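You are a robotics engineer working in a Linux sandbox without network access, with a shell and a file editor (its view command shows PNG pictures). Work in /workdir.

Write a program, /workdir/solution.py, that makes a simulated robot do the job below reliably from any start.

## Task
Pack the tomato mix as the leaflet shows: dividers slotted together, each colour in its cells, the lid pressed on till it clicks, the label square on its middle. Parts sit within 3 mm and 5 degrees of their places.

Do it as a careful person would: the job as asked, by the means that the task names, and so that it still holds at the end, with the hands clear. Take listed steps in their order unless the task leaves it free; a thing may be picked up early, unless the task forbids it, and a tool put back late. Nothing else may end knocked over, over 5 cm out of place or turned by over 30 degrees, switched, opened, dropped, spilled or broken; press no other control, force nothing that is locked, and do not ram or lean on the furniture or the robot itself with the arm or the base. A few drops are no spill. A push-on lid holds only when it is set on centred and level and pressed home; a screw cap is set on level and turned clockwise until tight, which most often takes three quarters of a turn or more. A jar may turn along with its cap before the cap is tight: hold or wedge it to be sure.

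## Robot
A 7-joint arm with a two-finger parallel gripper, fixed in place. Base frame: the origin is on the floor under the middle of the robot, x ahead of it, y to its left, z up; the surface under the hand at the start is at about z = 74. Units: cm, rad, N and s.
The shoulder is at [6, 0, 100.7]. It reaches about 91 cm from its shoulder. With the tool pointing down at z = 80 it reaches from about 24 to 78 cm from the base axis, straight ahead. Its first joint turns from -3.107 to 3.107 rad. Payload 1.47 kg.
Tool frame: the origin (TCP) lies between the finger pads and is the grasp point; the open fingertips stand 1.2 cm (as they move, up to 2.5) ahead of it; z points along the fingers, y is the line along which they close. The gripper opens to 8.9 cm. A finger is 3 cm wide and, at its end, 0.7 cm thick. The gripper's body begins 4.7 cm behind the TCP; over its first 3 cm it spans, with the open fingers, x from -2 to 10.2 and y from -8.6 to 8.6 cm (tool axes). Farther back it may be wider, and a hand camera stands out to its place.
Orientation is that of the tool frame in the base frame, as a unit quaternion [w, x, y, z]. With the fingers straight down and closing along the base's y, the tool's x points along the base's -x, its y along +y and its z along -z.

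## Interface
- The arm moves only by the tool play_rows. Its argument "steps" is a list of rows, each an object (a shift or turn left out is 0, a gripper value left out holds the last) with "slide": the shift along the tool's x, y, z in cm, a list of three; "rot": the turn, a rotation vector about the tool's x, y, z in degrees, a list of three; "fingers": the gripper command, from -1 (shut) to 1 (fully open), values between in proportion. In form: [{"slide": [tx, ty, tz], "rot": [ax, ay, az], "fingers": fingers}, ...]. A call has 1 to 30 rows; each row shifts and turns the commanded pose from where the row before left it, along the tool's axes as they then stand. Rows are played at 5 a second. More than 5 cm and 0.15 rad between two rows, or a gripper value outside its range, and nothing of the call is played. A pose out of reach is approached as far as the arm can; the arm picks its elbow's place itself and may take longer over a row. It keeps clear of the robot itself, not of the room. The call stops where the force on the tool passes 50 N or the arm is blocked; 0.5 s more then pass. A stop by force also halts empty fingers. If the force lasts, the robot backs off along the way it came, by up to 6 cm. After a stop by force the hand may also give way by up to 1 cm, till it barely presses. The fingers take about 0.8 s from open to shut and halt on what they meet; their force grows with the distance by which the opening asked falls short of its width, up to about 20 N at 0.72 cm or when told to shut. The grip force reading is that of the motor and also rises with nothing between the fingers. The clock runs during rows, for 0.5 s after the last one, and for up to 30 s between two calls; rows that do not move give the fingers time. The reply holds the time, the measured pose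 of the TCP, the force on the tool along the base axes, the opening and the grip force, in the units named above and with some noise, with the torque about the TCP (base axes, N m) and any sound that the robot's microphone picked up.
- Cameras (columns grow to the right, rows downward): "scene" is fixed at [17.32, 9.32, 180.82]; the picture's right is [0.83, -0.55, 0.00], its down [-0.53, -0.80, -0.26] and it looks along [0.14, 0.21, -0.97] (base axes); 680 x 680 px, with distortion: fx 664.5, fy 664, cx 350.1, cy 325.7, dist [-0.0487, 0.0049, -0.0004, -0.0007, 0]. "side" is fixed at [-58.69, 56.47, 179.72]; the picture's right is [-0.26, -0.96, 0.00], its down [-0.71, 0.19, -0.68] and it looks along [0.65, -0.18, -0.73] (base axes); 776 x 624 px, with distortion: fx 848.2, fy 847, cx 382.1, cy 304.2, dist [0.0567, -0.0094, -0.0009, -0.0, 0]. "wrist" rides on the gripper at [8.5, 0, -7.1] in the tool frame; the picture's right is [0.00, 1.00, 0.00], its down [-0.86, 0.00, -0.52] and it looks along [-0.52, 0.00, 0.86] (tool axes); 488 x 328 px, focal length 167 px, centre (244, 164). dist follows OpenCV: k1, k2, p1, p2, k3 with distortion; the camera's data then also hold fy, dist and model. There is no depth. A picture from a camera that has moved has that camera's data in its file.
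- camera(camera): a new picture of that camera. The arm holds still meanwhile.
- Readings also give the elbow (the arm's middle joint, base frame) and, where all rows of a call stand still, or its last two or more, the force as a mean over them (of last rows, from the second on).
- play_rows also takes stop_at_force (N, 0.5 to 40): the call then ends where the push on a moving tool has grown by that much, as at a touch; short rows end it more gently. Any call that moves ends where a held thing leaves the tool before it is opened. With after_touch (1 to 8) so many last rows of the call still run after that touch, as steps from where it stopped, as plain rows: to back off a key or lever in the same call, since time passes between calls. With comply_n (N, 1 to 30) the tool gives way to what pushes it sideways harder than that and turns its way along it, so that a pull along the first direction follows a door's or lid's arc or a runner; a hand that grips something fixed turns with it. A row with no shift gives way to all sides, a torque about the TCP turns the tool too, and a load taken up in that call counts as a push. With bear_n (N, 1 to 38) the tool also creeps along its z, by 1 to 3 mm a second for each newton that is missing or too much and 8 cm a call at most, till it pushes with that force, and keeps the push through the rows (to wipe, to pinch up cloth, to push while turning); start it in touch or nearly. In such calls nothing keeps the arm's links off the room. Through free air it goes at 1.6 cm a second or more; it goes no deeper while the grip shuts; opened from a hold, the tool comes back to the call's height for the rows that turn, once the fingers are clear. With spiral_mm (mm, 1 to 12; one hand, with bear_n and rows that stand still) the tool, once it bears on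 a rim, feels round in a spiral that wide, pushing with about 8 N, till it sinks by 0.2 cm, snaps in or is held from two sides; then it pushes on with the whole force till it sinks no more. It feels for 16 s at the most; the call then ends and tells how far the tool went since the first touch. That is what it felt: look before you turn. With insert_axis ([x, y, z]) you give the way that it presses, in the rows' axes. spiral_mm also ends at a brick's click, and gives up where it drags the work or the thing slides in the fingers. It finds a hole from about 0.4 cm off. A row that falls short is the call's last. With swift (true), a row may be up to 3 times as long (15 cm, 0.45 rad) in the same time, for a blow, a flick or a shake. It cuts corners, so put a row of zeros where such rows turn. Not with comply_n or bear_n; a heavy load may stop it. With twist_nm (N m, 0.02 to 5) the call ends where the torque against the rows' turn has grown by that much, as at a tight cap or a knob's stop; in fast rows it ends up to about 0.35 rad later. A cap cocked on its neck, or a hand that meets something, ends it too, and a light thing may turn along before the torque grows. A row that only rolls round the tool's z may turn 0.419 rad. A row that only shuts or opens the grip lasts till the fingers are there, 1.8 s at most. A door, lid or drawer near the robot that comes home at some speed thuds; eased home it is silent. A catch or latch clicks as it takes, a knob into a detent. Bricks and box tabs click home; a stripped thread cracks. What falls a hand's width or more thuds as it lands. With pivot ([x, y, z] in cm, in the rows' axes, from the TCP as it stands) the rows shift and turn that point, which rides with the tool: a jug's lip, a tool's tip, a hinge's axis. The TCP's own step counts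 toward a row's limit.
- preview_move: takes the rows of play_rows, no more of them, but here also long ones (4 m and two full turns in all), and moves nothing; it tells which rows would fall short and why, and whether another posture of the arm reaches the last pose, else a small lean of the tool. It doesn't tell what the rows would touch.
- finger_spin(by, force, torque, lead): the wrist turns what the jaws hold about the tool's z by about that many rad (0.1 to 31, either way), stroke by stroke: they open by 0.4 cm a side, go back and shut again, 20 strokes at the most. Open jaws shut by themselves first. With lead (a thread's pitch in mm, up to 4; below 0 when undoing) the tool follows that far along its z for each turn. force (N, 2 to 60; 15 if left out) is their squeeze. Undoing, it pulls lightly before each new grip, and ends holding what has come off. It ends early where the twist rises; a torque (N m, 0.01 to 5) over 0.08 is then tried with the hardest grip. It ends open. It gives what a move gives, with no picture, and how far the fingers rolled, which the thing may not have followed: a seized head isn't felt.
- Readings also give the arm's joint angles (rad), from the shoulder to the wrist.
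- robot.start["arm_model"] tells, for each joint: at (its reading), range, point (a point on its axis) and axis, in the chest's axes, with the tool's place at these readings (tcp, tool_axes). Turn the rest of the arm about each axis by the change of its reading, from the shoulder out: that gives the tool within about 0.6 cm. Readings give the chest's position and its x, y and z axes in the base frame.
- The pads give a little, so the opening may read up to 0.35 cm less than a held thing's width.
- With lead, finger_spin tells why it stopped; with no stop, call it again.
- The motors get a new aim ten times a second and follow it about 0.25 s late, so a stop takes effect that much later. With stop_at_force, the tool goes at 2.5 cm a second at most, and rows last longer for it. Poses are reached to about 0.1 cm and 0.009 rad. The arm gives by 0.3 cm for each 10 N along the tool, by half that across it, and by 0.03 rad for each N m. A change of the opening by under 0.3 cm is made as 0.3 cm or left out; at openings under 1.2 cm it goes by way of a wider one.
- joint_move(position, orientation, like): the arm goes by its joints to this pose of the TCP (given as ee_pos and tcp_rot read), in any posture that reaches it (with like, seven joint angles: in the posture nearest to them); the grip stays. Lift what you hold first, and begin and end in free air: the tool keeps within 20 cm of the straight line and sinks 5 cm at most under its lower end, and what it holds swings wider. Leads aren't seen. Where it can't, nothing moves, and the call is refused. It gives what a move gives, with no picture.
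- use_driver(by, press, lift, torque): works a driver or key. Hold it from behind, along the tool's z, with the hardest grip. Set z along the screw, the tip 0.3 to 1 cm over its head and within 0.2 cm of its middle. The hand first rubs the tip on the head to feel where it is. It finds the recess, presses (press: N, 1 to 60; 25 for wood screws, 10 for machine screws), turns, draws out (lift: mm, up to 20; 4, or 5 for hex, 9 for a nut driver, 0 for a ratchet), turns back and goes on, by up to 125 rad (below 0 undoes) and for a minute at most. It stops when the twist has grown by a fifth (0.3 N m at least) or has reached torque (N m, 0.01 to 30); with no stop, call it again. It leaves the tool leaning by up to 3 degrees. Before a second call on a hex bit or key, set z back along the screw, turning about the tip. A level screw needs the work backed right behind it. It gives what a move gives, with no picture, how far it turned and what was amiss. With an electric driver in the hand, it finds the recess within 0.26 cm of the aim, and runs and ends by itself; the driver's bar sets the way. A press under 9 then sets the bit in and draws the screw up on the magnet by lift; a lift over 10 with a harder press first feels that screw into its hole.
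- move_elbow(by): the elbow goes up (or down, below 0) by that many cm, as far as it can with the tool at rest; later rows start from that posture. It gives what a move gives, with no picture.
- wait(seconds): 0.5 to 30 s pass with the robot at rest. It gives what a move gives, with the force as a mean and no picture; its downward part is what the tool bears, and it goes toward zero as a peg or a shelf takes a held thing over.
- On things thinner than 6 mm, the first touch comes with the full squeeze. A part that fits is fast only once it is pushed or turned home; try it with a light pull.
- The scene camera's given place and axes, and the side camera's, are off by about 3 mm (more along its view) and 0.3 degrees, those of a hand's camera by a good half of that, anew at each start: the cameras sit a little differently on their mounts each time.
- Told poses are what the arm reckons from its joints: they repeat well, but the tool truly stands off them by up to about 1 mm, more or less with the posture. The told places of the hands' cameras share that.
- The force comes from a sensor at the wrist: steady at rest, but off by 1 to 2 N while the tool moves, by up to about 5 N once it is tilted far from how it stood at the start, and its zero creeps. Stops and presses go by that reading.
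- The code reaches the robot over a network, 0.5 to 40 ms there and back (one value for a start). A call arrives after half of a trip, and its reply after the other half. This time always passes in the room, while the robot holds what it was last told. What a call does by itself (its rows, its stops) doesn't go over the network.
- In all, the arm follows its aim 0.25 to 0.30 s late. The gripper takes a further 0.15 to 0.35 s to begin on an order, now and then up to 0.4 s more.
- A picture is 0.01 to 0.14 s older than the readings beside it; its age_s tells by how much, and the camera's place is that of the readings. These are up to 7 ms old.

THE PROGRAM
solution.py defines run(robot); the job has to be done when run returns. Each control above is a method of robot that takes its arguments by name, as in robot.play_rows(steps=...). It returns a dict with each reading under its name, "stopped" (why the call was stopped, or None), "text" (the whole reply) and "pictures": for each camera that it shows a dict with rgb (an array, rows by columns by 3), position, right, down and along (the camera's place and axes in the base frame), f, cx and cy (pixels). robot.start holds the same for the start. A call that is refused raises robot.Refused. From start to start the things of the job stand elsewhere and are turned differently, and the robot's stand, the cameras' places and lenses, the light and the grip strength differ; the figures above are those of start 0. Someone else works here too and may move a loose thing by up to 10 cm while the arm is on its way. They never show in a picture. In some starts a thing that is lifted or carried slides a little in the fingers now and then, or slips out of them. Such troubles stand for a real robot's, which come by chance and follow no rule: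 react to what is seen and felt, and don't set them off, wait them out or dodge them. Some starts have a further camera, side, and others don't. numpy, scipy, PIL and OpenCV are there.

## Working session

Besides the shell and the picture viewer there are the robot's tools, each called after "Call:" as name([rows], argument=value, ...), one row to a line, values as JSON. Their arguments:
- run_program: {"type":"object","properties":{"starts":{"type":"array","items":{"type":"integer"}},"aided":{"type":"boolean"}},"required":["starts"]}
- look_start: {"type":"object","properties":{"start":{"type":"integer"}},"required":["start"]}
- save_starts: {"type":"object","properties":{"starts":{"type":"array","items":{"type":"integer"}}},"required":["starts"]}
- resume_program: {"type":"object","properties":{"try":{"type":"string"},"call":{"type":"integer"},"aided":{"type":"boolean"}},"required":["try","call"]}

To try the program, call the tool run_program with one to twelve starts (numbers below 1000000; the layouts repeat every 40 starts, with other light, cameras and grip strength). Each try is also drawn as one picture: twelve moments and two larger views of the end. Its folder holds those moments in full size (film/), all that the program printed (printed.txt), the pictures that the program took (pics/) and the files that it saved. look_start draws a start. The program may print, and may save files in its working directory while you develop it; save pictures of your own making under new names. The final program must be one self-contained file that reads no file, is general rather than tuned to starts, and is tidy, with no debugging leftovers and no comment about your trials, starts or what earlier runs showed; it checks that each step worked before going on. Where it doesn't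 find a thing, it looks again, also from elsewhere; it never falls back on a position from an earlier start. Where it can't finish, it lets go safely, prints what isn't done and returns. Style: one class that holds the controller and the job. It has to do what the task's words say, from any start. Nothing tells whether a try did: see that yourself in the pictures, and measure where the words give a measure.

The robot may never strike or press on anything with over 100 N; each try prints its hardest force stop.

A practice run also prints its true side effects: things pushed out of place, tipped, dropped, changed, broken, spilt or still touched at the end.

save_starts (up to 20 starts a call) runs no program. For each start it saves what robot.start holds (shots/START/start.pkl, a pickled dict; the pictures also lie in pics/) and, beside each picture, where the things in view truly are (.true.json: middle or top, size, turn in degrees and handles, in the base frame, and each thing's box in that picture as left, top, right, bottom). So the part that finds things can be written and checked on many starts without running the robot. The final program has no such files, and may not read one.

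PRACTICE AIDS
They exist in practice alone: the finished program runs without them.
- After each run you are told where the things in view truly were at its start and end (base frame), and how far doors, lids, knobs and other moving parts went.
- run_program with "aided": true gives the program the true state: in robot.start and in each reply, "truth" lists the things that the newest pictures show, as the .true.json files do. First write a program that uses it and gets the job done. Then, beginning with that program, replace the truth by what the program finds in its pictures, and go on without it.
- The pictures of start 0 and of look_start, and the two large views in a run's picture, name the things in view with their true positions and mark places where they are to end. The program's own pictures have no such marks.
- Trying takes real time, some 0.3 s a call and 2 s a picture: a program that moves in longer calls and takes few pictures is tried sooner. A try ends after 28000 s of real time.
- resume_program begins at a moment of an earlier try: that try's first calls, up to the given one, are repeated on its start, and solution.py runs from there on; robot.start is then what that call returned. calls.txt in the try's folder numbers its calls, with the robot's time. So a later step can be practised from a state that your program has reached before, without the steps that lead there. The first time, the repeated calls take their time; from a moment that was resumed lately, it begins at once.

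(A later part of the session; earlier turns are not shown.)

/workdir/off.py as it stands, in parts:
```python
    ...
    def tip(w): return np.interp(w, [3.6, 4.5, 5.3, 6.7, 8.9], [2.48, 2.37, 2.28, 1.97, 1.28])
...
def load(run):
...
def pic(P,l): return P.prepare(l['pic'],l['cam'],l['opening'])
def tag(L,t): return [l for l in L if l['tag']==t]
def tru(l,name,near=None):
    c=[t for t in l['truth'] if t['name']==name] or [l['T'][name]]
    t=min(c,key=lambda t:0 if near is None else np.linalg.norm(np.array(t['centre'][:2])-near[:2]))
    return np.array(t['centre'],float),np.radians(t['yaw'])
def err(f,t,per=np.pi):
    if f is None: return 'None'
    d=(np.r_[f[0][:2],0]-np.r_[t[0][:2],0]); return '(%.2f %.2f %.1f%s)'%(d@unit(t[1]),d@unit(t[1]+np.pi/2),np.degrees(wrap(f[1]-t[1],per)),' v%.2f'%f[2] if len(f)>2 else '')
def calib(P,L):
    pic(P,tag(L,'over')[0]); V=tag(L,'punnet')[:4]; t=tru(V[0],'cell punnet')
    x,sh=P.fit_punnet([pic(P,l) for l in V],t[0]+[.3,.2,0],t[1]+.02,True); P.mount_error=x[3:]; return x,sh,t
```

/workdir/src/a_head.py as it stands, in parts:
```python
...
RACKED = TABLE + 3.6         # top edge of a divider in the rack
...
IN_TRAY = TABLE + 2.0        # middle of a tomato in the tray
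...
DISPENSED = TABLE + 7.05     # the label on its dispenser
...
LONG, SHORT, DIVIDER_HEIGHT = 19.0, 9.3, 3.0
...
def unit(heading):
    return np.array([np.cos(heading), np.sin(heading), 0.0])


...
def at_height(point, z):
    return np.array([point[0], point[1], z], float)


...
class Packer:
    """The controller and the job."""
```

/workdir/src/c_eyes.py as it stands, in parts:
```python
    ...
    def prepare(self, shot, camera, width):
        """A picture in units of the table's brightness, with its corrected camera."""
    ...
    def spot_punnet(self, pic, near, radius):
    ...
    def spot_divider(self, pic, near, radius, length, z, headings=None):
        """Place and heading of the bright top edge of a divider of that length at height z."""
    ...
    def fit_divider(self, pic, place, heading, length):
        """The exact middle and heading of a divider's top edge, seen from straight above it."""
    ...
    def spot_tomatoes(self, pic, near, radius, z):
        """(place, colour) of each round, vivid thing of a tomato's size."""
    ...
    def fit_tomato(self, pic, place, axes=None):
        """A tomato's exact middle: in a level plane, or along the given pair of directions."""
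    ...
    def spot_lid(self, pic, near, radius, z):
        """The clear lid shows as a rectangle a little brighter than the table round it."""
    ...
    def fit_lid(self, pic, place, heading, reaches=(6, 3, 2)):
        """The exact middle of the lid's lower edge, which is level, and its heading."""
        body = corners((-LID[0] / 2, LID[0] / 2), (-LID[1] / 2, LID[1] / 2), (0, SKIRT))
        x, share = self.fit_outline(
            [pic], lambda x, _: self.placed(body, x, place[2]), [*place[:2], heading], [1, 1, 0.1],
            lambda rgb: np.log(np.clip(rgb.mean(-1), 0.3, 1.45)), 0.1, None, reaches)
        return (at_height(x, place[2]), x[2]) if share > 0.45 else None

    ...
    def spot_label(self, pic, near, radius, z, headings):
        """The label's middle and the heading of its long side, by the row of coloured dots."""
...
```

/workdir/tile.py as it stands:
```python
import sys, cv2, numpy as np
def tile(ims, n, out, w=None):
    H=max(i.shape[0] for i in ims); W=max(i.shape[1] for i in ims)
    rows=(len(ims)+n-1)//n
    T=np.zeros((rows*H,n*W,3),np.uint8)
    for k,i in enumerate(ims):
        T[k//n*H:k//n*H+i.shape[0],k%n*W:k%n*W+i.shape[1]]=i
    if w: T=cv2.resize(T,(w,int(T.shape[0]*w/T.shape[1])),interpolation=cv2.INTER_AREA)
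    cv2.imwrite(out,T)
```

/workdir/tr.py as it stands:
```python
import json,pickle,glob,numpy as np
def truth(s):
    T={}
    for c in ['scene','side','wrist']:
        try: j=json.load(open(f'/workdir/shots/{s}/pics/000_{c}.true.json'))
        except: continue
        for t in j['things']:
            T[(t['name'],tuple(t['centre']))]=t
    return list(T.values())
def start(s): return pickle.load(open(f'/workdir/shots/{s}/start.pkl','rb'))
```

```bash
cd /workdir; cat src/collect.py; cat off.py; cat t4.py; cat sl.py; cat out.sh
```

```text
class Job(Arm):
    def __init__(self, robot):
        super().__init__(robot); self.log = []; self.T = {t['name']: t for t in robot.start.get('truth', [])}
    def shot(self, tag, cam='wrist'):
        r = self.robot.camera(camera=cam); pic = r['pictures'][cam]
        self.log.append(dict(tag=tag, cam=cam, pic=pic, truth=r['truth'], p=self.p, R=self.R, opening=self.r['opening']))
        names = {t['name'] for t in r['truth']}
        for t in r['truth']: self.T[t['name']] = t
        self.seen = r['truth'] + [t for n, t in self.T.items() if n not in names and n in ('cell punnet', 'domed lid', 'tomato label')]; self.pic = pic
        return pic
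    def tr(self, name, near=None):
        c = [t for t in self.seen if t['name'] == name]
        if not c: return None
        t = min(c, key=lambda t: 0 if near is None else np.linalg.norm(np.array(t['centre']) - near))
        return np.array(t['centre'], float), np.radians(t['yaw']), t['tilt']
    def held(self, name, tag):
        self.shot(tag); t = self.tr(name, self.p)
        if t is None: print(tag, 'not seen'); return None
        off = self.cR.T @ (t[0] - self.cp)
        if tag[4:] in ('up', 'over', 'low', 'grip'): print(tag, 'off', off.round(2), 'yaw', round(np.degrees(wrap(t[1] - self.split(self.cR)[0], np.pi))), 'tilt', t[2], 'o', self.r['opening'], 'g', self.r['gripper_force'])
        return off
    def view(self, target, heading, height):
        out = unit(self.azimuth(target))[:2]
        for lean in np.radians([0, 10, 20, 30, 40, 50]):
            R = hand(heading, out * lean); p = target - R[:, 2] * height
            if self.reaches(p, R): break
        return p, R
    def survey(self):
        c = self.robot.start['pictures']['scene']; o, a = np.array(c['position']), np.array(c['along'])
        az = self.azimuth(o + a * (74 - o[2]) / a[2])
        self.shot('start', 'scene')
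        self.swing(self.shoulder + unit(az) * 42 + UP * 8, hand(az, unit(az)[:2] * 0.5))
        self.shot('over'); self.shot('over', 'scene')
        self.go((self.shoulder + unit(az - 0.7) * 33 + UP * 5, hand(az - 0.7)), (self.shoulder + unit(az - 1.4) * 33 + UP * 5, hand(az - 1.4)))
        self.shot('aside', 'scene'); self.all = self.seen
        self.C, self.psi, _ = self.tr('cell punnet')
        az = self.azimuth(self.C); self.psi = az - np.pi / 2 + wrap(self.psi - az + np.pi / 2, np.pi)
        self.ex, self.ey = unit(self.psi), unit(self.psi + np.pi / 2)
        for h, z in ((0, 90), (np.pi / 2, 96), (np.pi / 2, 87), (np.pi, 90)):
            self.go((np.r_[self.C[:2], z], hand(self.psi + h))); self.shot('punnet')
    def spot(self, u, v, z): return np.r_[(self.C + u * self.ex + v * self.ey)[:2], z]
    def repunnet(self):
        t = self.tr('cell punnet')
        if t: self.C = t[0]
    def divider(self, t, u, long):
        name = t['name']; c = np.array(t['centre']); yaw = np.radians(t['yaw']); depth = 1.5 if long else 1.0
        for k in range(3):
            h = self.near_heading(c, yaw)
            side = -np.sign(unit(h + np.pi / 2) @ unit(self.azimuth(c))) * unit(h + np.pi / 2)
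            self.travel(*self.view(c + side * 7, h, 14), 88, width=8.9); self.shot('div_far')
            c2, yaw, _ = self.tr(name, c); moved = np.linalg.norm(c2 - c); c = c2
            if moved < 1: break
            print('MOVED', name, moved)
        h = self.near_heading(c, yaw)
        for lean in np.radians([0, 5, 10, 15, 20, 25]):
            R = hand(h, unit(h)[:2] * lean); g = np.r_[c[:2], 77.6 - depth] - R[:, 2] * 2.48
            if self.reaches(g + UP * 4, R, 0.3): break
        print(name, 'r', round(self.radius(c), 1), 'lean', round(np.degrees(lean)))
        self.go((g + UP * 3.5, R), width=2.2); self.shot('div_near')
        c2 = self.tr(name, c)[0]
        if np.linalg.norm(c2 - c) > 0.3: print('MOVED late', name, c2 - c); t['centre'] = c2; self.go(self.cp + UP * 6); return self.divider(t, u, long)
        if self.lower(g[2], 4, 0.5): print('touch at pick', self.p)
        self.jaws(0); self.held(name, 'div_grip')
        self.go(self.cp + UP * 5, step=1.5); off = self.held(name, 'div_up')
        tgt = self.spot(u, 0, 78.6 + 1.5 + 0.6); h2 = self.psi if long else self.psi + np.pi / 2
        R2 = hand(h2, unit(h2)[:2] * lean)
        self.travel(tgt - R2 @ off, R2, self.cp[2], step=3); off = self.held(name, 'div_over'); self.repunnet()
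        self.go(self.spot(u, 0, tgt[2]) - R2 @ (off * [1, 0, 1]))
        hit = self.lower(self.cp[2] - 4.5, 4); self.held(name, 'div_down'); print('  down', hit, self.p)
        self.jaws(1.4); self.go(self.cp + UP * 7); self.shot('div_done'); t = self.tr(name, self.spot(u, 0, 76.5))
        d = t[0] - self.spot(u, 0, 76.5); print('  result', round(d @ self.ex, 2), round(d @ self.ey, 2), round(d[2], 2), t[2])
    def tomatoes(self):
        pic = [l for l in self.log if l['tag'] == 'aside'][0]['pic']
        K = np.array([[pic['f'], 0, pic['cx']], [0, pic.get('fy', pic['f']), pic['cy']], [0, 0, 1]])
        toms = [np.array(t['centre']) for t in self.all if t['name'] == 'cocktail tomato']; hue = []
        for c in toms:
            X = np.array([pic['right'], pic['down'], pic['along']]) @ (c - pic['position'])
            u, v = cv2.projectPoints(X[None], np.zeros(3), np.zeros(3), K, np.array(pic.get('dist', [0.] * 5), float))[0].ravel().astype(int)
            r, g, b = np.median(pic['rgb'][v - 4:v + 5, u - 4:u + 5].reshape(-1, 3), 0); hue.append(g / r)
        pool = {k: [] for k in 'ROYG'}
        for n, i in enumerate(np.argsort(hue)): pool['ROYG'[n // 2]].append(toms[i])
        for k, col in enumerate('RYGOGORY'):
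            c = pool[col].pop()
            for attempt in range(4):
                try: self.tomato(c, k); break
                except Lost:
                    print('LOST tomato'); self.shot('lost'); self.go(self.cp + UP * 10, width=8.9); self.shot('lost'); self.shot('lost', 'scene'); print([t['centre'] for t in self.seen if 'tomato' in t['name']]); break
    def tomato(self, c, k):
        name = 'cocktail tomato'; h2 = self.psi + np.pi / 2
        for n in range(4):
            h = self.azimuth(c)
            self.travel(*self.view(c, h, 9), 85, width=5.4); self.shot('tom_far')
            c2 = self.tr(name, c)[0]; moved = np.linalg.norm(c2 - c); c = c2
            if moved < 1: break
            print('MOVED', name, moved)
        g, R = self.view(c - UP * 0.2, h, 2.48); lean = np.linalg.norm(self.split(R)[1])
        self.go((g + UP * 3, R)); self.go(g, step=1.0); self.shot('tom_near')
        c2 = self.tr(name, c)[0]
        if np.linalg.norm(c2 - c) > 0.4: print('MOVED late', name, c2 - c); self.go(self.cp + UP * 6); return self.tomato(c2, k)
        self.jaws(3.1); self.go(self.cp + UP * 5.5, step=1.5); off = self.held(name, 'tom_up')
        cell = self.spot(4.8 * (k % 4 - 1.5), 4.8 * (k // 4 - .5), 81.3); R2 = hand(h2, unit(h2)[:2] * lean)
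        self.travel(cell - R2 @ off, R2, self.cp[2], step=3); off = self.held(name, 'tom_over'); self.repunnet()
        cell = self.spot(4.8 * (k % 4 - 1.5), 4.8 * (k // 4 - .5), 79.8); self.go(cell - R2 @ off)
        self.lower(self.cp[2] - 2.5, 2.5, 0.15); z = self.p[2]; self.go(self.cp + UP * 0.1); self.jaws(4.0); self.go(self.cp + UP * 5); self.shot('tom_done')
        t = self.tr(name, cell); d = t[0] - cell; print('  tomato', k, 'lean', round(np.degrees(lean)), 'z', z, 'result', round(d @ self.ex, 2), round(d @ self.ey, 2), t[0][2], t[2])
    def lid(self):
        name = 'domed lid'; self.seen = self.all; c, yaw, _ = self.tr(name)
        for n in range(6):
            h = self.near_heading(c, yaw)
            self.travel(*self.view(c, h if self.radius(c) < 68 else self.azimuth(c), 17), 88, width=8.9); self.shot('lid_far')
            c2, yaw, _ = self.tr(name, c); moved = np.linalg.norm(c2 - c); c = c2
            if moved > 1: print('MOVED', name, moved); continue
            break
        h = self.near_heading(c, yaw); rel = wrap(h - self.azimuth(c))
        opts = sorted(((l / 10 + o * 0.8 + (k / 10) ** 2, l, o, k) for l in (0, 10, 20, 30, 38, 45, 50) for o in (0, 2, 4) for k in (0, 10, 20, 28, 35)))
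        for cost, l, o, k in opts:
            hh = h - np.sign(rel) * np.radians(k); lean = np.radians(l); R = hand(hh, unit(hh)[:2] * lean)
            g = np.r_[(c - unit(h) * o + unit(hh) * np.sin(lean))[:2], 75.1 + 1.1 * np.sin(lean)] - R[:, 2] * 2.28
            if self.reaches(g + UP * 1.5, R, 0.4): break
        print('lid r', round(self.radius(c), 1), 'lean', l, 'off', o, 'skew', k); back = -unit(self.azimuth(c)) * (l > 0)
        self.go((g + UP * 4 + back * 2, R), width=6.8 + 2.1 * min(1, k / 25)); self.shot('lid_near')
        c2 = self.tr(name, c)[0]
        if np.linalg.norm(c2 - c) > 0.3: print('MOVED late', name, c2 - c); self.all = self.seen; self.go(self.cp + UP * 6); return self.lid()
        self.go(g + UP * 1.5, step=2)
        if self.lower(g[2], 4, 0.4): print('touch at pick', (self.p - g).round(2))
        self.jaws(0); self.held(name, 'lid_grip')
        self.go(self.cp + UP * 1.5, self.cp + UP * 3 + back * 2, step=1.0); off = self.held(name, 'lid_up')
        t = self.tr(name); dy = wrap(t[1] - hh, np.pi)
        if l > 20 or k:
            a = self.psi + np.pi / 2 - dy; R2 = hand(a, unit(a)[:2] * lean)
            self.go(self.cp + UP * 4.5 + back * 2); self.go((self.spot(0, 0, 81.5) - R2 @ off, R2), step=3); off = self.held(name, 'lid_cross')
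            self.lower(self.cp[2] - 3, 2.5, 0.3); print('  touch', self.p); self.jaws(8.9); self.go(self.cp + UP * 6)
            self.go((self.spot(0, 0, 91), hand(self.psi + np.pi / 2))); self.shot('lid_staged'); c, yaw, tl = self.tr(name); print('staged', (c - self.spot(0, 0, 78.6)).round(2), np.degrees(wrap(yaw - self.psi, np.pi)).round(), tl)
            hh = self.near_heading(c, yaw); self.go((c + UP * 5, hand(hh)), width=7.2); self.lower(c[2] + 2.4, 4, 0.4); self.jaws(0); self.held(name, 'lid_grip')
            self.go(self.cp + UP * 3, step=1); off = self.held(name, 'lid_up'); lean = 0; dy = wrap(self.tr(name)[1] - hh, np.pi)
        else: self.go(self.cp + UP * 4.5 + back * 2)
        opts = [hand(self.psi + a - dy, unit(self.psi + a - dy)[:2] * lean) for a in (0, np.pi)]
        qs = [self.ik(self.spot(0, 0, 82) - R2 @ off, R2) for R2 in opts]
        R2 = opts[int(np.argmin([9 if q is None else abs(q[6]) for q in qs]))]
        self.go((self.spot(0, 0, 82) - R2 @ off, R2), step=3); off = self.held(name, 'lid_over'); self.repunnet(); print(self.q)
        self.go(self.spot(0, 0, 80.2) - R2 @ off, step=1); off = self.held(name, 'lid_low'); self.go(self.spot(0, 0, 80.1) - R2 @ off)
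        self.lower(self.cp[2] - 2, 3); print('  touch', self.p); self.held(name, 'lid_touch'); print(self.tr(name)[0], self.tr('cell punnet')[0])
        self.go(self.cp - UP * 2, step=0.1, stop_at_force=22); print('  pressed', self.p); self.held(name, 'lid_pressed')
        self.jaws(6.8)
        self.go(self.cp + UP * 10, width=8.9); self.shot('lid_done'); t = self.tr(name); print('  result', (t[0] - self.tr('cell punnet')[0]).round(2), t[2])
    def side_plan(self, edge, heading):
        best = None
        for skew, pitch in ((0, 20), (0, 10), (0, 30), (10, 15), (20, 10), (30, 10)):
            s = np.radians(skew) * np.sign(wrap(self.azimuth(edge) - heading))
            R = sideways(heading + s, np.radians(pitch), self.side)
            g = edge - R[:, 2] * (2.48 + 0.25 + 1.2 * abs(np.sin(s))); pre = g - unit(heading) * 5 + UP * 8
            az = self.azimuth(g - R[:, 2] * 27)
            for q3 in (0, 0.4, 0.8, -0.4):
                for q5 in (0.0, 1.2, -1.2):
                    q = self.ik(g + unit(az) * 0.7, R, [az - q3 * .5, 0.4, q3, 1.7, q5, 0.6, -1.57 * self.side - q5])
                    q2 = None if q is None else self.ik(pre, R, q)
                    if q2 is None: continue
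                    P = self.fk(q2)[2]; mast = min(np.linalg.norm((a + (b - a) * t)[:2] - [-10.3, 17]) for a, b in ((P[1], P[3]), (P[3], P[5])) for t in np.linspace(0, 1, 6))
                    cost = abs(q3) + np.abs(q2 - q).max() * 2 + max(0, 15 - mast) + max(0, 0.35 - abs(q[5])) * 3 + max(0, np.abs(q[[4, 6]]).max() - 2.3) * 2
                    if best is None or cost < best[0]: best = cost, g, R, pre, q2, skew, pitch, mast
            if best and best[0] < 3: break
        print('side', round(best[0], 2), best[4].round(2), best[5:]); return best[1:5]
    def label(self):
        name = 'tomato label'; self.seen = self.all; c, yaw, _ = self.tr(name); self.side = 1
        for n in range(4):
            self.travel(*self.view(c, self.azimuth(c), 9), 92, width=8.9); self.shot('lab_far')
            c2, yaw, _ = self.tr(name, c); moved = np.linalg.norm(c2 - c); c = c2
            if moved < 1: break
            print('MOVED', name, moved)
        d = unit(yaw + np.pi / 2); edge = c - 0.7 * d + UP * 0.05
        g, R, pre, q = self.side_plan(edge, yaw + np.pi / 2)
        self.go(self.cp + UP * 6 - unit(self.azimuth(c)) * 6, width=2.8)
        self.swing(pre, R, q); self.shot('lab_pre')
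        self.go(g - R[:, 2] * 2.5, step=2); self.shot('lab_near'); print('  q', self.q)
        c2 = self.tr(name, c)[0]
        if np.linalg.norm(c2 - c) > 0.3: print('MOVED late', name, c2 - c)
        self.go(g, step=0.6); self.shot('lab_in'); F0 = self.felt(); T0 = np.array(self.r['torque']); self.jaws(0)
        for a in (0, 1.5, 3, 5):
            S = turn(d * np.radians(a)); self.go((edge + UP * a * 0.04 + S @ (g - edge), S @ R), step=0.3); F = self.felt() - F0; T = (self.r['torque'] - T0) @ d
            self.shot('lab_roll'); t = self.tr(name); print('  roll', a, F.round(1), round(T, 2), self.r['opening'], self.r['gripper_force'], t and (t[0] - c).round(2), t and t[2])
        self.go((g + UP * 2 - d * 0.5, R), step=0.5); self.held(name, 'lab_off')
        self.go(pre + UP * 4, step=2); self.held(name, 'lab_up'); self.shot('lab_up', 'scene')
        head = self.psi + np.pi / 2; d2 = self.ey; skew = wrap(np.arctan2(R[1, 2], R[0, 2]) - yaw - np.pi / 2)
        Rl = np.column_stack([unit(yaw), d, UP]); tilt = np.arcsin(-R[2, 2])
        inhand = R.T @ turn(-unit(yaw) * tilt) @ Rl; hinge = R.T @ (edge - g)
        def pose(h, al, w=0):
            R2 = turn(-self.ex * np.radians(al)) @ np.column_stack([self.ex, self.ey, UP]) @ inhand.T
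            return h - R2 @ hinge + R2[:, 1] * self.side * w / 2, R2
        H = self.spot(0, -0.7, 80.0)
        self.swing(*pose(H + UP * 14, 65)); self.held(name, 'lab_over'); self.shot('lab_over', 'scene')
        self.go(pose(H + UP * 3 + d2 * 1.6, 65)); self.held(name, 'lab_low')
        self.go(pose(H + UP * 1.8 + d2 * 0.65, 65), pose(H + UP * 0.8 + d2 * 0.1, 70), pose(H + UP * 0.2, 90), step=0.6); self.held(name, 'lab_laid')
        self.go(pose(H + UP * 0.2, 100), step=0.6)
        for w in (0.6, 1.2, 1.8): self.go(pose(H + UP * 0.2, 100, w), width=w)
        self.held(name, 'lab_open'); F0 = self.felt()
        self.go(pose(H - UP * 0.25, 100, 1.8), step=0.15); print('  press', (self.felt() - F0).round(1)); self.held(name, 'lab_press')
        self.go(pose(H + UP * 0.2, 100, 1.8), pose(H + UP * 0.2 - d2 * 1.6, 100, 1.8), step=0.3); self.held(name, 'lab_slid')
        self.go(self.cp + UP * 6); self.shot('lab_done'); t = self.tr(name); l = self.tr('domed lid'); dd = t[0] - l[0]
        print('  result', round(dd @ self.ex, 2), round(dd @ self.ey, 2), t[0][2], np.degrees(wrap(t[1] - l[1], np.pi)).round(), t[2])
        self.go((self.spot(0, 0, 92), hand(self.psi + np.pi / 2)), width=8.9); self.shot('end')
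    def run(self):
        if self.robot.start['t'] > 5:
            for l in pickle.load(open('/workdir/runs/020_start18/log.pkl', 'rb'))[:8]:
                for t in l['truth']: self.T[t['name']] = t
            self.all = self.seen = list(self.T.values()); self.C, self.psi, _ = self.tr('cell punnet'); self.ex, self.ey = unit(self.psi), unit(self.psi + np.pi / 2)
            self.lid(); return self.label()
        self.survey()
        ds = [t for t in self.all if 'divider' in t['name'] and 'rack' not in t['name']]
        ds.sort(key=lambda t: (-t['size'][0], -self.radius(np.array(t['centre']))))
        for t, u in zip(ds, (0, -4.8, 0, 4.8)):
            try: self.divider(t, u, t['size'][0] > 15)
            except Lost:
                print('LOST divider'); self.shot('lost'); self.go(self.cp + UP * 10, width=8.9); self.shot('lost'); print([(t['centre'], t['tilt']) for t in self.seen if 'divider' in t['name']])
        self.tomatoes()
        try: self.lid()
        except Lost:
            print('LOST lid'); self.shot('lost'); self.go(self.cp + UP * 10, width=8.9); self.shot('lost'); print(self.tr('domed lid')); self.all = [t for t in self.all if t['name'] != 'domed lid'] + [t for t in self.seen if t['name'] == 'domed lid']; self.lid()
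        self.label()
def run(robot):
    import traceback
    j = Job(robot)
    try: j.run()
    except Exception: print(traceback.format_exc())
    pickle.dump(j.log, open('log.pkl', 'wb'))
    print(' ' * 2000)
import sys,glob,pickle,time,numpy as np,cv2
from tile import tile
src=open('src/a_head.py').read()+open('src/c_eyes.py').read()+'''
    @staticmethod
    def tip(w): return np.interp(w, [3.6, 4.5, 5.3, 6.7, 8.9], [2.48, 2.37, 2.28, 1.97, 1.28])
'''
exec(src)
def load(run):
    L=pickle.load(open(sorted(glob.glob(f'runs/{run}*'))[-1]+'/log.pkl','rb'))
    P=Packer(); P.gains={}; P.mount_error=np.zeros(6)
    W=[l for l in L if l['cam']=='wrist']
    P.mount=np.median([l['R'].T@(np.array(l['pic']['position'])-l['p']) for l in W],0)
    P.mount_axes=Rotation.from_matrix([np.array([l['pic'][k] for k in('right','down','along')])@l['R'] for l in W]).mean().as_matrix()
    c=[l for l in L if l['cam']=='scene'][0]['pic']; o,a=np.array(c['position']),np.array(c['along']); P.centre=o+a*(74-o[2])/a[2]
    T={}
    for l in L:
        for t in l['truth']: T.setdefault(t['name'],t)
        l['T']=dict(T); T={**T,**{t['name']:t for t in l['truth']}}; l['T']=T
    return P,L
def pic(P,l): return P.prepare(l['pic'],l['cam'],l['opening'])
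def tag(L,t): return [l for l in L if l['tag']==t]
def tru(l,name,near=None):
    c=[t for t in l['truth'] if t['name']==name] or [l['T'][name]]
    t=min(c,key=lambda t:0 if near is None else np.linalg.norm(np.array(t['centre'][:2])-near[:2]))
    return np.array(t['centre'],float),np.radians(t['yaw'])
def err(f,t,per=np.pi):
    if f is None: return 'None'
    d=(np.r_[f[0][:2],0]-np.r_[t[0][:2],0]); return '(%.2f %.2f %.1f%s)'%(d@unit(t[1]),d@unit(t[1]+np.pi/2),np.degrees(wrap(f[1]-t[1],per)),' v%.2f'%f[2] if len(f)>2 else '')
def calib(P,L):
    pic(P,tag(L,'over')[0]); V=tag(L,'punnet')[:4]; t=tru(V[0],'cell punnet')
    x,sh=P.fit_punnet([pic(P,l) for l in V],t[0]+[.3,.2,0],t[1]+.02,True); P.mount_error=x[3:]; return x,sh,t
from off import *
ims=[]
for run in ('020_start18','022_start5','022_start8','022_start31','022_start38'):
    P,L=load(run); print(run)
    for l in (tag(L,'over')[0],tag(L,'aside')[0]):
        p=pic(P,l); t0=time.time(); f=P.spot_punnet(p,P.centre,40); C=tru(tag(L,'punnet')[0],'cell punnet'); o=' '+l['cam']+' punnet '+err(f,C)
        psi=C[1]; ex,ey=unit(psi),unit(psi+np.pi/2)
        f=P.spot_lid(p,C[0]+ex*15+ey*15,32,74); o+=' lid '+err(f,tru(l,'domed lid'))
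        for n,le in (('long divider',LONG),('short divider',SHORT)):
            f=P.spot_divider(p,C[0]+ex*28-ey*5,20,le,RACKED); o+=' div '+err(f,f and tru(l,n,f[0]))
        f=P.spot_label(p,C[0]-ex*40+ey*2,22,DISPENSED,psi+np.radians(np.arange(-70,71,7))); o+=' lab '+err(f,tru(l,'tomato label'),7)
        f=P.spot_tomatoes(p,C[0],45,IN_TRAY); o+=' tom '+''.join(sorted(c[0] for _,c in f))+' %.2f'%max(np.linalg.norm(x-tru(l,'cocktail tomato',x)[0]) for x,_ in f)
        print(o,'%.1fs'%(time.time()-t0))
    x,sh,t=calib(P,L); print('  calib',err((x,x[2]),t),x[3:6].round(2),np.degrees(x[6:]).round(2),round(sh,2))
    print('  single',[err((lambda x:(x[0],x[0][2],x[1]))(P.fit_punnet([pic(P,l)],t[0],t[1])),tru(l,'cell punnet')) for l in tag(L,'punnet')+tag(L,'div_over')[:3]+tag(L,'tom_over')[:1]+tag(L,'lid_low')])
for tg in ('punnet','div_near','tom_near'):
    l=tag(L,tg)[0]; p=pic(P,l); i=l['pic']['rgb'][...,::-1].copy(); i[p.free==0,2]+=80; ims.append(i)
tile(ims,3,'v/a.png')
import sys,glob,pickle,cv2
from tile import *
# sl.py run scale ncol idx|tag[#k][:crop] ...
run,sc,n=sys.argv[1],float(sys.argv[2]),int(sys.argv[3])
ims=[]
def load(run): return pickle.load(open(sorted(glob.glob(f'runs/{run}*'))[-1]+'/log.pkl','rb'))
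L=load(run)
for a in sys.argv[4:]:
    crop=None
    if a.startswith('@'): L=load(a[1:]); continue
    if ':' in a: a,c=a.split(':'); crop=list(map(int,c.split(',')))
    if a.isdigit(): l=L[int(a)]
    else:
        t,_,k=a.partition('#'); l=[l for l in L if l['tag']==t][int(k or 0)]
    i=l['pic']['rgb'][...,::-1]
    if crop: i=i[crop[1]:crop[3],crop[0]:crop[2]]
    i=cv2.resize(i,None,fx=sc,fy=sc,interpolation=cv2.INTER_CUBIC)
    cv2.putText(i,a,(4,14),0,0.5,(255,0,255),1)
    ims.append(i)
tile(ims,n,'v/a.png')
d=$(ls -d /workdir/runs/${1}* | tail -1); echo $d; grep -v '^ *$' $d/printed.txt | cut -c1-200
```

```bash
cd /workdir; cat > t5.py <<'E'
from off import *
for run in ('020_start18','022_start5','022_start8','022_start31','022_start38'):
    P,L=load(run); print(run); x,sh,t=calib(P,L); print('  calib',err((x,x[2]),t))
    o=[]
    for l in tag(L,'div_far')+tag(L,'div_near'):
        p=pic(P,l); tip=l['p']+l['R'][:,2]*(14 if l['tag']=='div_far' else 6)
        c=[t for t in l['truth'] if 'divider' in t['name'] and 'rack' not in t['name']]
        if not c: continue
        t=min(c,key=lambda t:np.linalg.norm(np.array(t['centre'][:2])-tip[:2])); le=LONG if t['size'][0]>15 else SHORT
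        T=(np.array(t['centre']),np.radians(t['yaw']))
        f=P.fit_divider(p,at_height(T[0]+[.15,.1,0],RACKED),T[1]+.02,le); o.append(l['tag'][4:]+('L' if le==LONG else 's')+err(f,T))
    print('  div',' '.join(o))
    o=[]
    for l in tag(L,'tom_far')[:8]:
        p=pic(P,l); tip=l['p']+l['R'][:,2]*9
        try: T=tru(l,'cocktail tomato',tip)
        except: continue
        s=P.spot_tomatoes(p,tip,14,IN_TRAY)
        if not s: o.append('nospot'); continue
        c,col=min(s,key=lambda s:np.linalg.norm(s[0]-T[0])); f=P.fit_tomato(p,c)
        o.append('%d%s %s%s'%(len(s),col[0],(c-T[0])[:2].round(2),None if f is None else (f-T[0])[:2].round(2)))
    print('  tom',' '.join(o))
    o=[]
    for l in tag(L,'lid_far')+tag(L,'lid_near'):
        p=pic(P,l); T=tru(l,'domed lid'); s=P.spot_lid(p,T[0]+[3,2,0],12,74)
        f=P.fit_lid(p,*s[:2]) if s else None
        o.append(err(s,T)+err(f,T))
    print('  lid',' '.join(o))
    o=[]
    for l in tag(L,'lab_far')+tag(L,'lab_pre')+tag(L,'lab_near'):
        p=pic(P,l); T=tru(l,'tomato label'); s=P.spot_label(p,T[0]+[2,1,0],8,DISPENSED,T[1]+np.radians(np.arange(-30,31,7)))
        o.append(l['tag']+err(s,T,7))
    print('  lab',' '.join(o))
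E
python3 t5.py
```

```text
020_start18
  calib (-0.11 -0.16 0.1)
  div farsNone farsNone farsNone fars(0.13 -0.28 0.3) nearLNone nearsNone nearsNone nearsNone
  tom 5r [-0.2  -0.17][-0.2  -0.12] 5y [-0.16 -0.14][-0.15 -0.08] 4g [-0.21 -0.08][-0.2  -0.01] 4o [-0.21 -0.18][-0.24 -0.11] 4g [-0.22 -0.16][-0.21 -0.11] 3o [-0.27 -0.08][-0.29 -0.02] 2r [-0.23 -0.09][-0.19 -0.02] 2y [-0.23 -0.14][-0.26 -0.06]
  lid (-0.10 -0.07 0.0 v0.99)(-0.14 -0.27 0.4) (0.40 -0.57 0.0 v0.69)(0.18 -0.19 0.2) (-0.10 0.18 0.0 v0.99)(0.16 -0.06 0.3) (-0.10 -0.57 0.0 v0.80)(0.02 -0.18 0.4) (-0.10 -0.07 0.0 v0.98)(0.05 -0.06 0.4) (0.15 -0.32 0.0 v0.95)(0.14 -0.17 0.4)
  lab 
022_start5
  calib (-0.01 0.07 0.0)
  div farsNone farsNone farsNone fars(0.26 -0.13 -0.2) nearL(-0.08 0.03 0.0) nearsNone nearsNone nearsNone
  tom 6r [-0.06 -0.05][-0.04  0.04] 3y [ 0.01 -0.08][ 0.02 -0.02] 4g [-0.05 -0.01][-0.06  0.05] 5o [-0.11 -0.04][-0.1   0.03] 3g [-0.09  0.01][-0.05  0.05] 2o [-0.02 -0.01][-0.01  0.06] 2r [-0.12 -0.06][-0.09  0.02] 3y [-0.15 -0.14][-0.14 -0.09]
  lid (0.00 0.13 -1.0 v0.99)(0.04 0.14 -0.1) (0.25 0.13 -1.0 v0.69)(-0.07 -0.11 -0.3)
  lab lab_far(-0.04 0.08 -0.1 v0.96) lab_pre(-0.03 0.13 -0.1 v0.94) lab_near(0.03 0.14 0.3 v0.93)
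022_start8
  calib (0.12 0.04 -0.3)
  div farsNone farsNone fars(0.38 -0.01 -0.1) fars(0.29 -0.11 0.0) nearL(0.04 0.04 0.2) nearsNone nearsNone nearsNone
  tom 5r [ 0.04 -0.1 ][ 0.09 -0.03] 5y [-0.04 -0.15][-0.04 -0.1 ] 4g [0.06 0.02][0.11 0.11] 4o [-0.   -0.05][-0.01 -0.  ] 5g [-0.04 -0.03][-0.   -0.02] 6o [ 0.04 -0.07][ 0.07 -0.  ] 3r [-0.03 -0.06][0.02 0.  ] 1y [-0.1  -0.16][-0.11 -0.11]
  lid (-0.11 0.14 2.0 v0.84)(0.05 0.00 -0.7) (-5.75 -4.48 82.0 v0.42)None
  lab lab_far(0.13 0.13 -0.1 v0.94) lab_pre(0.29 0.28 -0.5 v0.90) lab_near(0.50 0.48 -0.6 v0.85)
022_start31
  calib (0.06 -0.02 0.2)
  div farsNone farsNone farsNone fars(0.27 -0.17 -0.3) nearL(0.16 0.01 0.3) nearsNone nearsNone nearsNone
  tom 5r [-0.18  0.07][-0.09  0.02] 4y [-0.04  0.  ][-0.   -0.03] 2r [-2.07  9.13]None 4o [ 0.17 -0.17][-0.04 -0.1 ] 2g [-0.14  0.03][-0.11  0.02] 5o [-0.13  0.08][-0.05  0.06] 4r [-0.17  0.06][-0.08  0.02] 6y [-0.25  0.06][-0.13  0.04]
  lid (0.27 0.06 -2.0 v0.84)(-0.09 0.06 0.2) NoneNone
  lab lab_far(-0.03 0.01 0.1 v0.97) lab_pre(0.11 0.16 0.2 v0.93) lab_near(0.16 0.34 1.1 v0.77)
022_start38
  calib (0.02 -0.05 0.0)
  div farsNone farsNone fars(-0.25 -0.13 -0.7) fars(-0.23 -0.25 -0.1) nearLNone nearsNone nearsNone nearsNone
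  tom 6r [-0.04 -0.2 ][-0.03 -0.13] 3y [-0.08 -0.05][-0.15 -0.04] 1r [-8.78 -1.18]None 1r [-10.57  -1.18]None 5o [-0.05 -0.16][-0.07 -0.08] 3g [-0.02 -0.15][-0.05 -0.08] 4y [-0.19 -0.49][-0.17 -0.34] 6r [-0.13 -0.13][-0.12 -0.09]
  lid (0.02 0.07 1.0 v0.99)(-0.23 0.11 -0.2) (-0.23 -0.19 1.0 v0.70)(-0.07 -0.21 -0.2)
  lab lab_far(-0.09 0.01 0.5 v0.96) lab_pre(-0.06 -0.03 0.8 v0.93) lab_near(-0.06 -0.07 0.6 v0.88)
```

```bash
cd /workdir; python3 sl.py 022_start5 1.3 3 lab_near lab_in lab_up lab_over lab_low lab_laid lab_slid lab_done end; python3 - <<'E'
from tr import *
import numpy as np
S={}
for s in range(40):
    T=truth(s)
    T=T if isinstance(T,list) else list(T.values())
    for t in T:
        if isinstance(t,dict) and 'size' in t: S.setdefault(t['name'],set()).add(tuple(t['size']))
for k,v in S.items(): print(k,sorted(v)[:4],len(v))
print(max(np.abs(np.array(start(s)['chest axes'])-np.eye(3)).max() for s in range(40)), np.ptp([start(s)['chest position'] for s in range(40)],axis=0))
E
```

```text
long divider [(19.0, 0.2, 3.0)] 1
short divider [(9.3, 0.2, 3.0)] 1
cocktail tomato [(3.6, 3.4, 3.2)] 1
tomato label [(6.0, 4.2, 0.0)] 1
domed lid [(20.5, 10.8, 2.1)] 1
cell punnet [(19.8, 10.0, 4.0)] 1
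pulp tray [(15.0, 29.0, 1.4)] 1
divider rack [(15.0, 16.0, 1.5)] 1
narrow label dispenser [(7.2, 12.0, 7.3)] 1
leaflet [(42.0, 19.3, 26.5)] 1
0.0004 [0.04 0.05 0.05]
```

View /workdir/v/a.png

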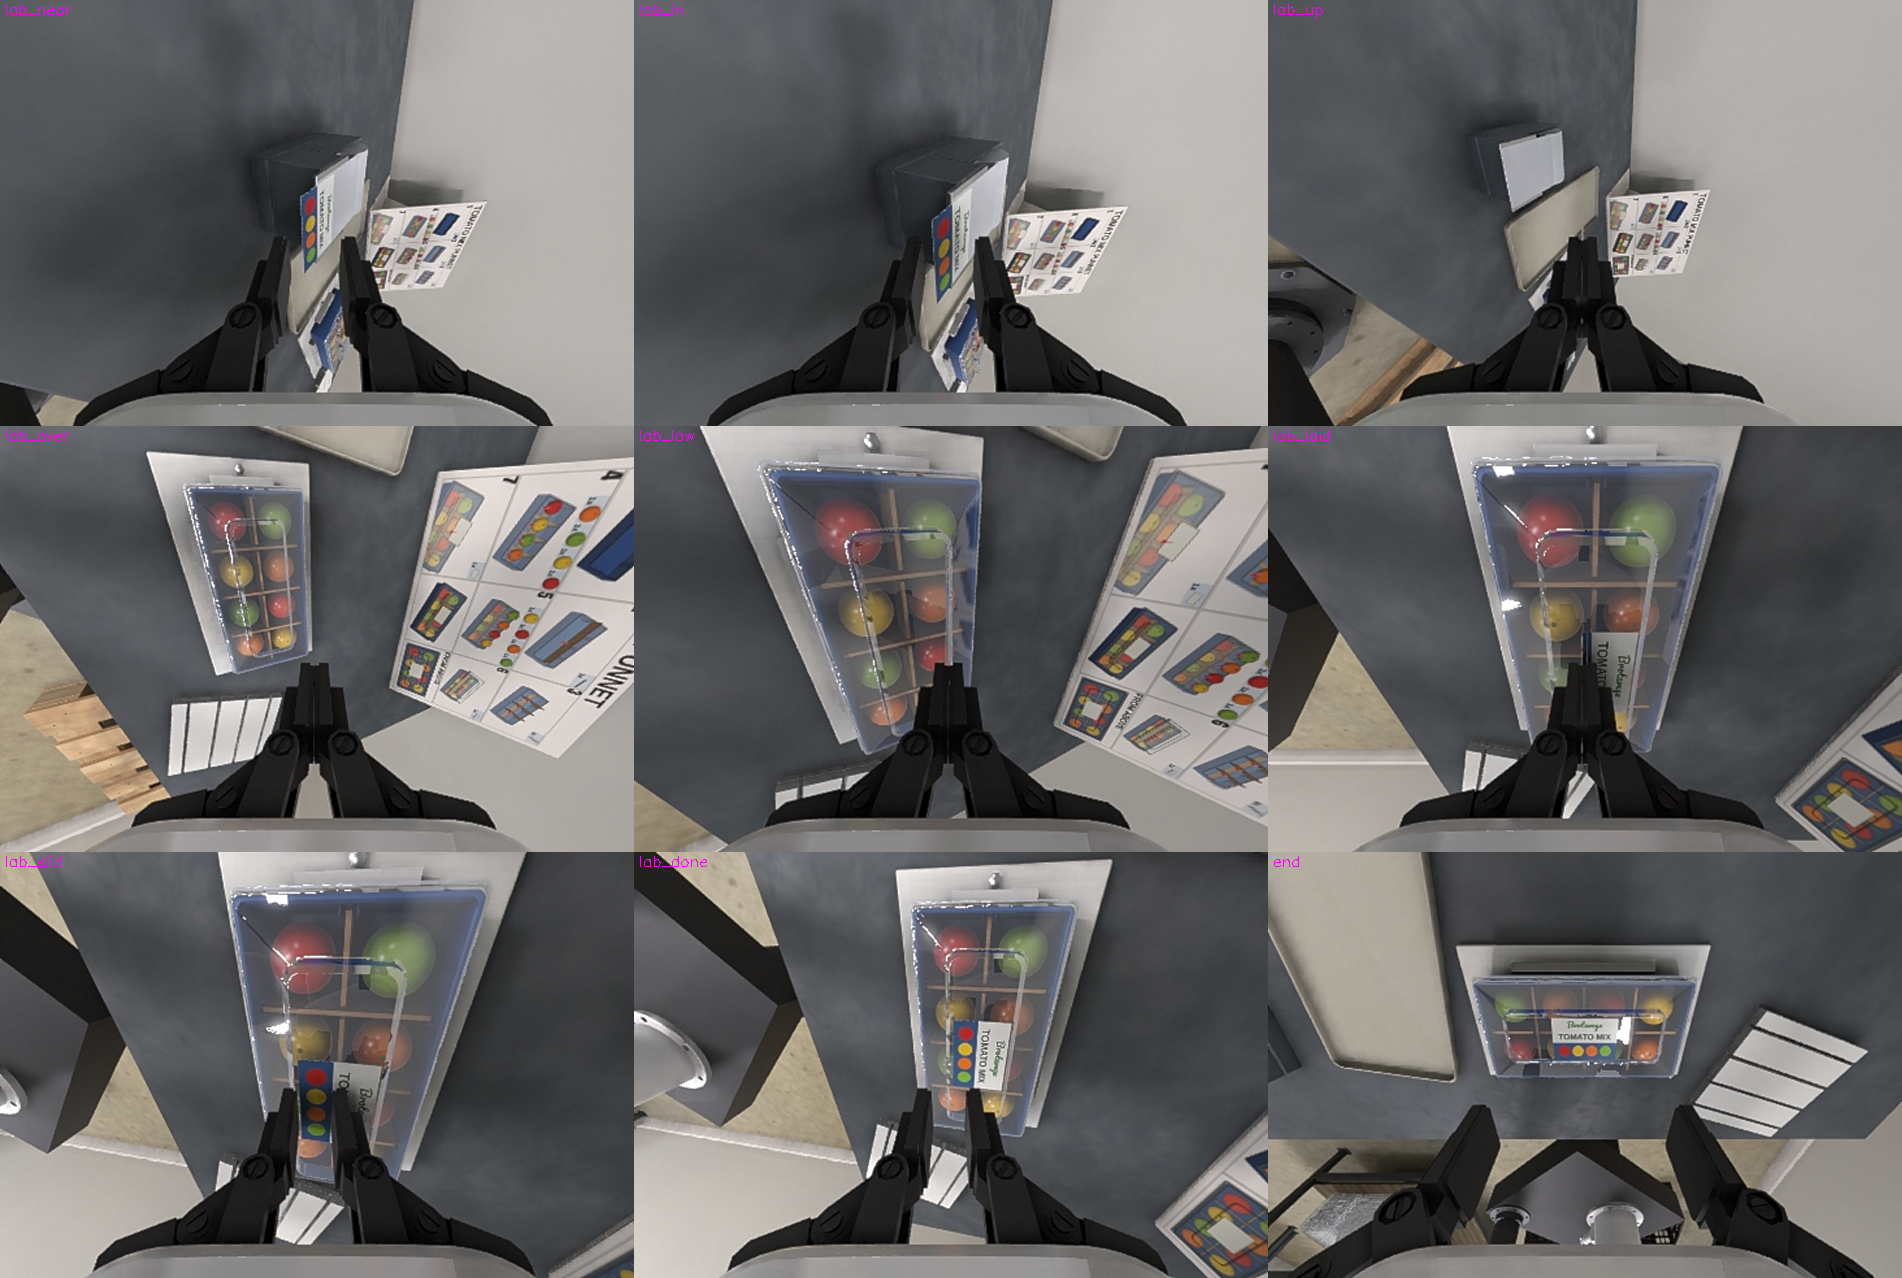

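```bash
cd /workdir; cat tr.py; cat > t6.py <<'E'
from off import *
from tr import truth,start
def T(s,name):
    t=truth(s); t=t if isinstance(t,list) else list(t.values())
    return [(np.array(x['centre'],float),np.radians(x['yaw'])) for x in t if x['name']==name]
for s in range(int(sys.argv[1]),40,2):
    st=start(s); P=Packer(); P.gains={}; c=st['pictures']['scene']; o,a=np.array(c['position']),np.array(c['along']); P.centre=o+a*(74-o[2])/a[2]
    p=P.prepare(c,'scene',8.9); t0=time.time(); C=T(s,'cell punnet')
    if not C: print(s,'no punnet'); continue
    C=C[0]; f=P.spot_punnet(p,P.centre,40)
    def e(f,name):
        t=T(s,name)
        if f is None: return '--'
        if not t: return '??%.2f'%f[2]
        d=min(np.linalg.norm((x[0]-f[0])[:2]) for x in t); v=f[2] if len(f)>2 else 0
        if d<1.5: return 'ok%.2f'%v
        q=f[0]-C[0]; return 'BAD%.2f(%d,%d)'%(v,q@unit(C[1]),q@unit(C[1]+np.pi/2))
    out=[s,e(f,'cell punnet'),'lid',e(P.spot_lid(p,C[0],50,74),'domed lid'),'L',e(P.spot_divider(p,C[0],45,LONG,RACKED),'long divider'),'s',e(P.spot_divider(p,C[0],45,SHORT,RACKED),'short divider'),
      'lab',e(P.spot_label(p,C[0],52,DISPENSED,C[1]+np.radians(np.arange(-70,71,7))),'tomato label')]
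    f=P.spot_tomatoes(p,C[0],50,IN_TRAY); t=T(s,'cocktail tomato')
    out+=[''.join(sorted(c[0] if min(np.linalg.norm(x-y[0]) for y in t)<1.5 else 'X' for x,c in f)),'%.0fs'%(time.time()-t0)]
    print(*out,flush=True)
E
(OMP_NUM_THREADS=1 python3 t6.py 0 > v/o0.txt 2>&1 &  OMP_NUM_THREADS=1 python3 t6.py 1 > v/o1.txt 2>&1; wait); cat v/o0.txt v/o1.txt | sort -n
```

```text
import json,pickle,glob,numpy as np
def truth(s):
    T={}
    for c in ['scene','side','wrist']:
        try: j=json.load(open(f'/workdir/shots/{s}/pics/000_{c}.true.json'))
        except: continue
        for t in j['things']:
            T[(t['name'],tuple(t['centre']))]=t
    return list(T.values())
def start(s): return pickle.load(open(f'/workdir/shots/{s}/start.pkl','rb'))
0 -- lid ok1.00 L ok0.40 s ok0.50 lab ok0.94 ggoorryy 6s
1 ok0.00 lid ok0.99 L ok0.44 s ok0.40 lab ok0.93 ggoorryy 6s
2 no punnet
3 ok0.00 lid ok0.99 L ok0.39 s ok0.28 lab ok0.95 ggoorryy 5s
4 -- lid ok1.00 L ok0.43 s ok0.48 lab ok0.94 ggoorryy 5s
5 no punnet
6 ok0.00 lid ok0.92 L ok0.32 s ok0.33 lab ok0.95 ggoorryy 4s
7 ok0.00 lid ok0.94 L ok0.41 s ok0.48 lab ok0.94 ggoorryy 5s
8 no punnet
9 ok0.00 lid ok0.55 L ok0.42 s ok0.38 lab ok0.94 ggoorryy 4s
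10 BAD0.00(0,3) lid ok0.61 L ok0.30 s ok0.31 lab ok0.92 ggoorryy 4s
11 ok0.00 lid ok0.75 L ok0.42 s ok0.42 lab ok0.94 ggoorryy 6s
12 ok0.00 lid ok0.64 L ok0.40 s ok0.41 lab ok0.92 ggoorryy 5s
13 ok0.00 lid -- L ok0.19 s ok0.43 lab ok0.95 ggoorryy 6s
14 ok0.00 lid ok1.00 L ok0.40 s ok0.38 lab ok0.95 ggoorryy 6s
15 -- lid ok0.95 L ok0.41 s ok0.44 lab ok0.95 ggoorryy 7s
16 ok0.00 lid ok1.00 L ok0.34 s ok0.21 lab ok0.95 ggooryy 7s
17 no punnet
18 ok0.00 lid ok1.00 L ok0.44 s ok0.46 lab ok0.94 ggoorryy 6s
19 no punnet
20 ok0.00 lid ok1.00 L ok0.40 s ok0.37 lab ok0.92 ggoorryy 6s
21 no punnet
22 ok0.00 lid ok0.99 L ok0.38 s ok0.28 lab ok0.93 ggoorryy 8s
23 -- lid ok0.89 L ok0.41 s ok0.48 lab ok0.95 ggoorryy 7s
24 BAD0.00(0,-2) lid ok0.84 L ok0.44 s ok0.45 lab ok0.95 ggorryy 8s
25 no punnet
26 no punnet
27 ok0.00 lid ok1.00 L ok0.42 s ok0.41 lab ok0.93 ggoorryy 7s
28 no punnet
29 ok0.00 lid ok1.00 L BAD0.38(29,-2) s ok0.34 lab ok0.97 ggoorryy 8s
30 ok0.00 lid ok1.00 L ok0.37 s BAD0.29(-8,37) lab ok0.94 ggoorryy 6s
31 ok0.00 lid ok0.99 L ok0.39 s ok0.40 lab ok0.94 ggoorryy 6s
32 ok0.00 lid ok0.86 L ok0.42 s ok0.40 lab ok0.94 ggoorryy 4s
33 no punnet
34 ok0.00 lid ok1.00 L ok0.38 s ok0.37 lab ok0.95 ggoorryy 4s
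35 ok0.00 lid ok1.00 L ok0.44 s ok0.44 lab ok0.92 ggoorryy 5s
36 ok0.00 lid -- L ok0.27 s ok0.45 lab ok0.92 ggoorryy 4s
37 BAD0.00(0,4) lid ok0.84 L ok0.46 s ok0.49 lab ok0.95 ggoorry 4s
38 BAD0.00(-5,0) lid ok0.98 L ok0.47 s ok0.41 lab ok0.93 ggoorryy 4s
39 BAD0.00(-16,35) lid ok0.83 L ok0.32 s ok0.34 lab ok0.92 ggoorryy 4s
```

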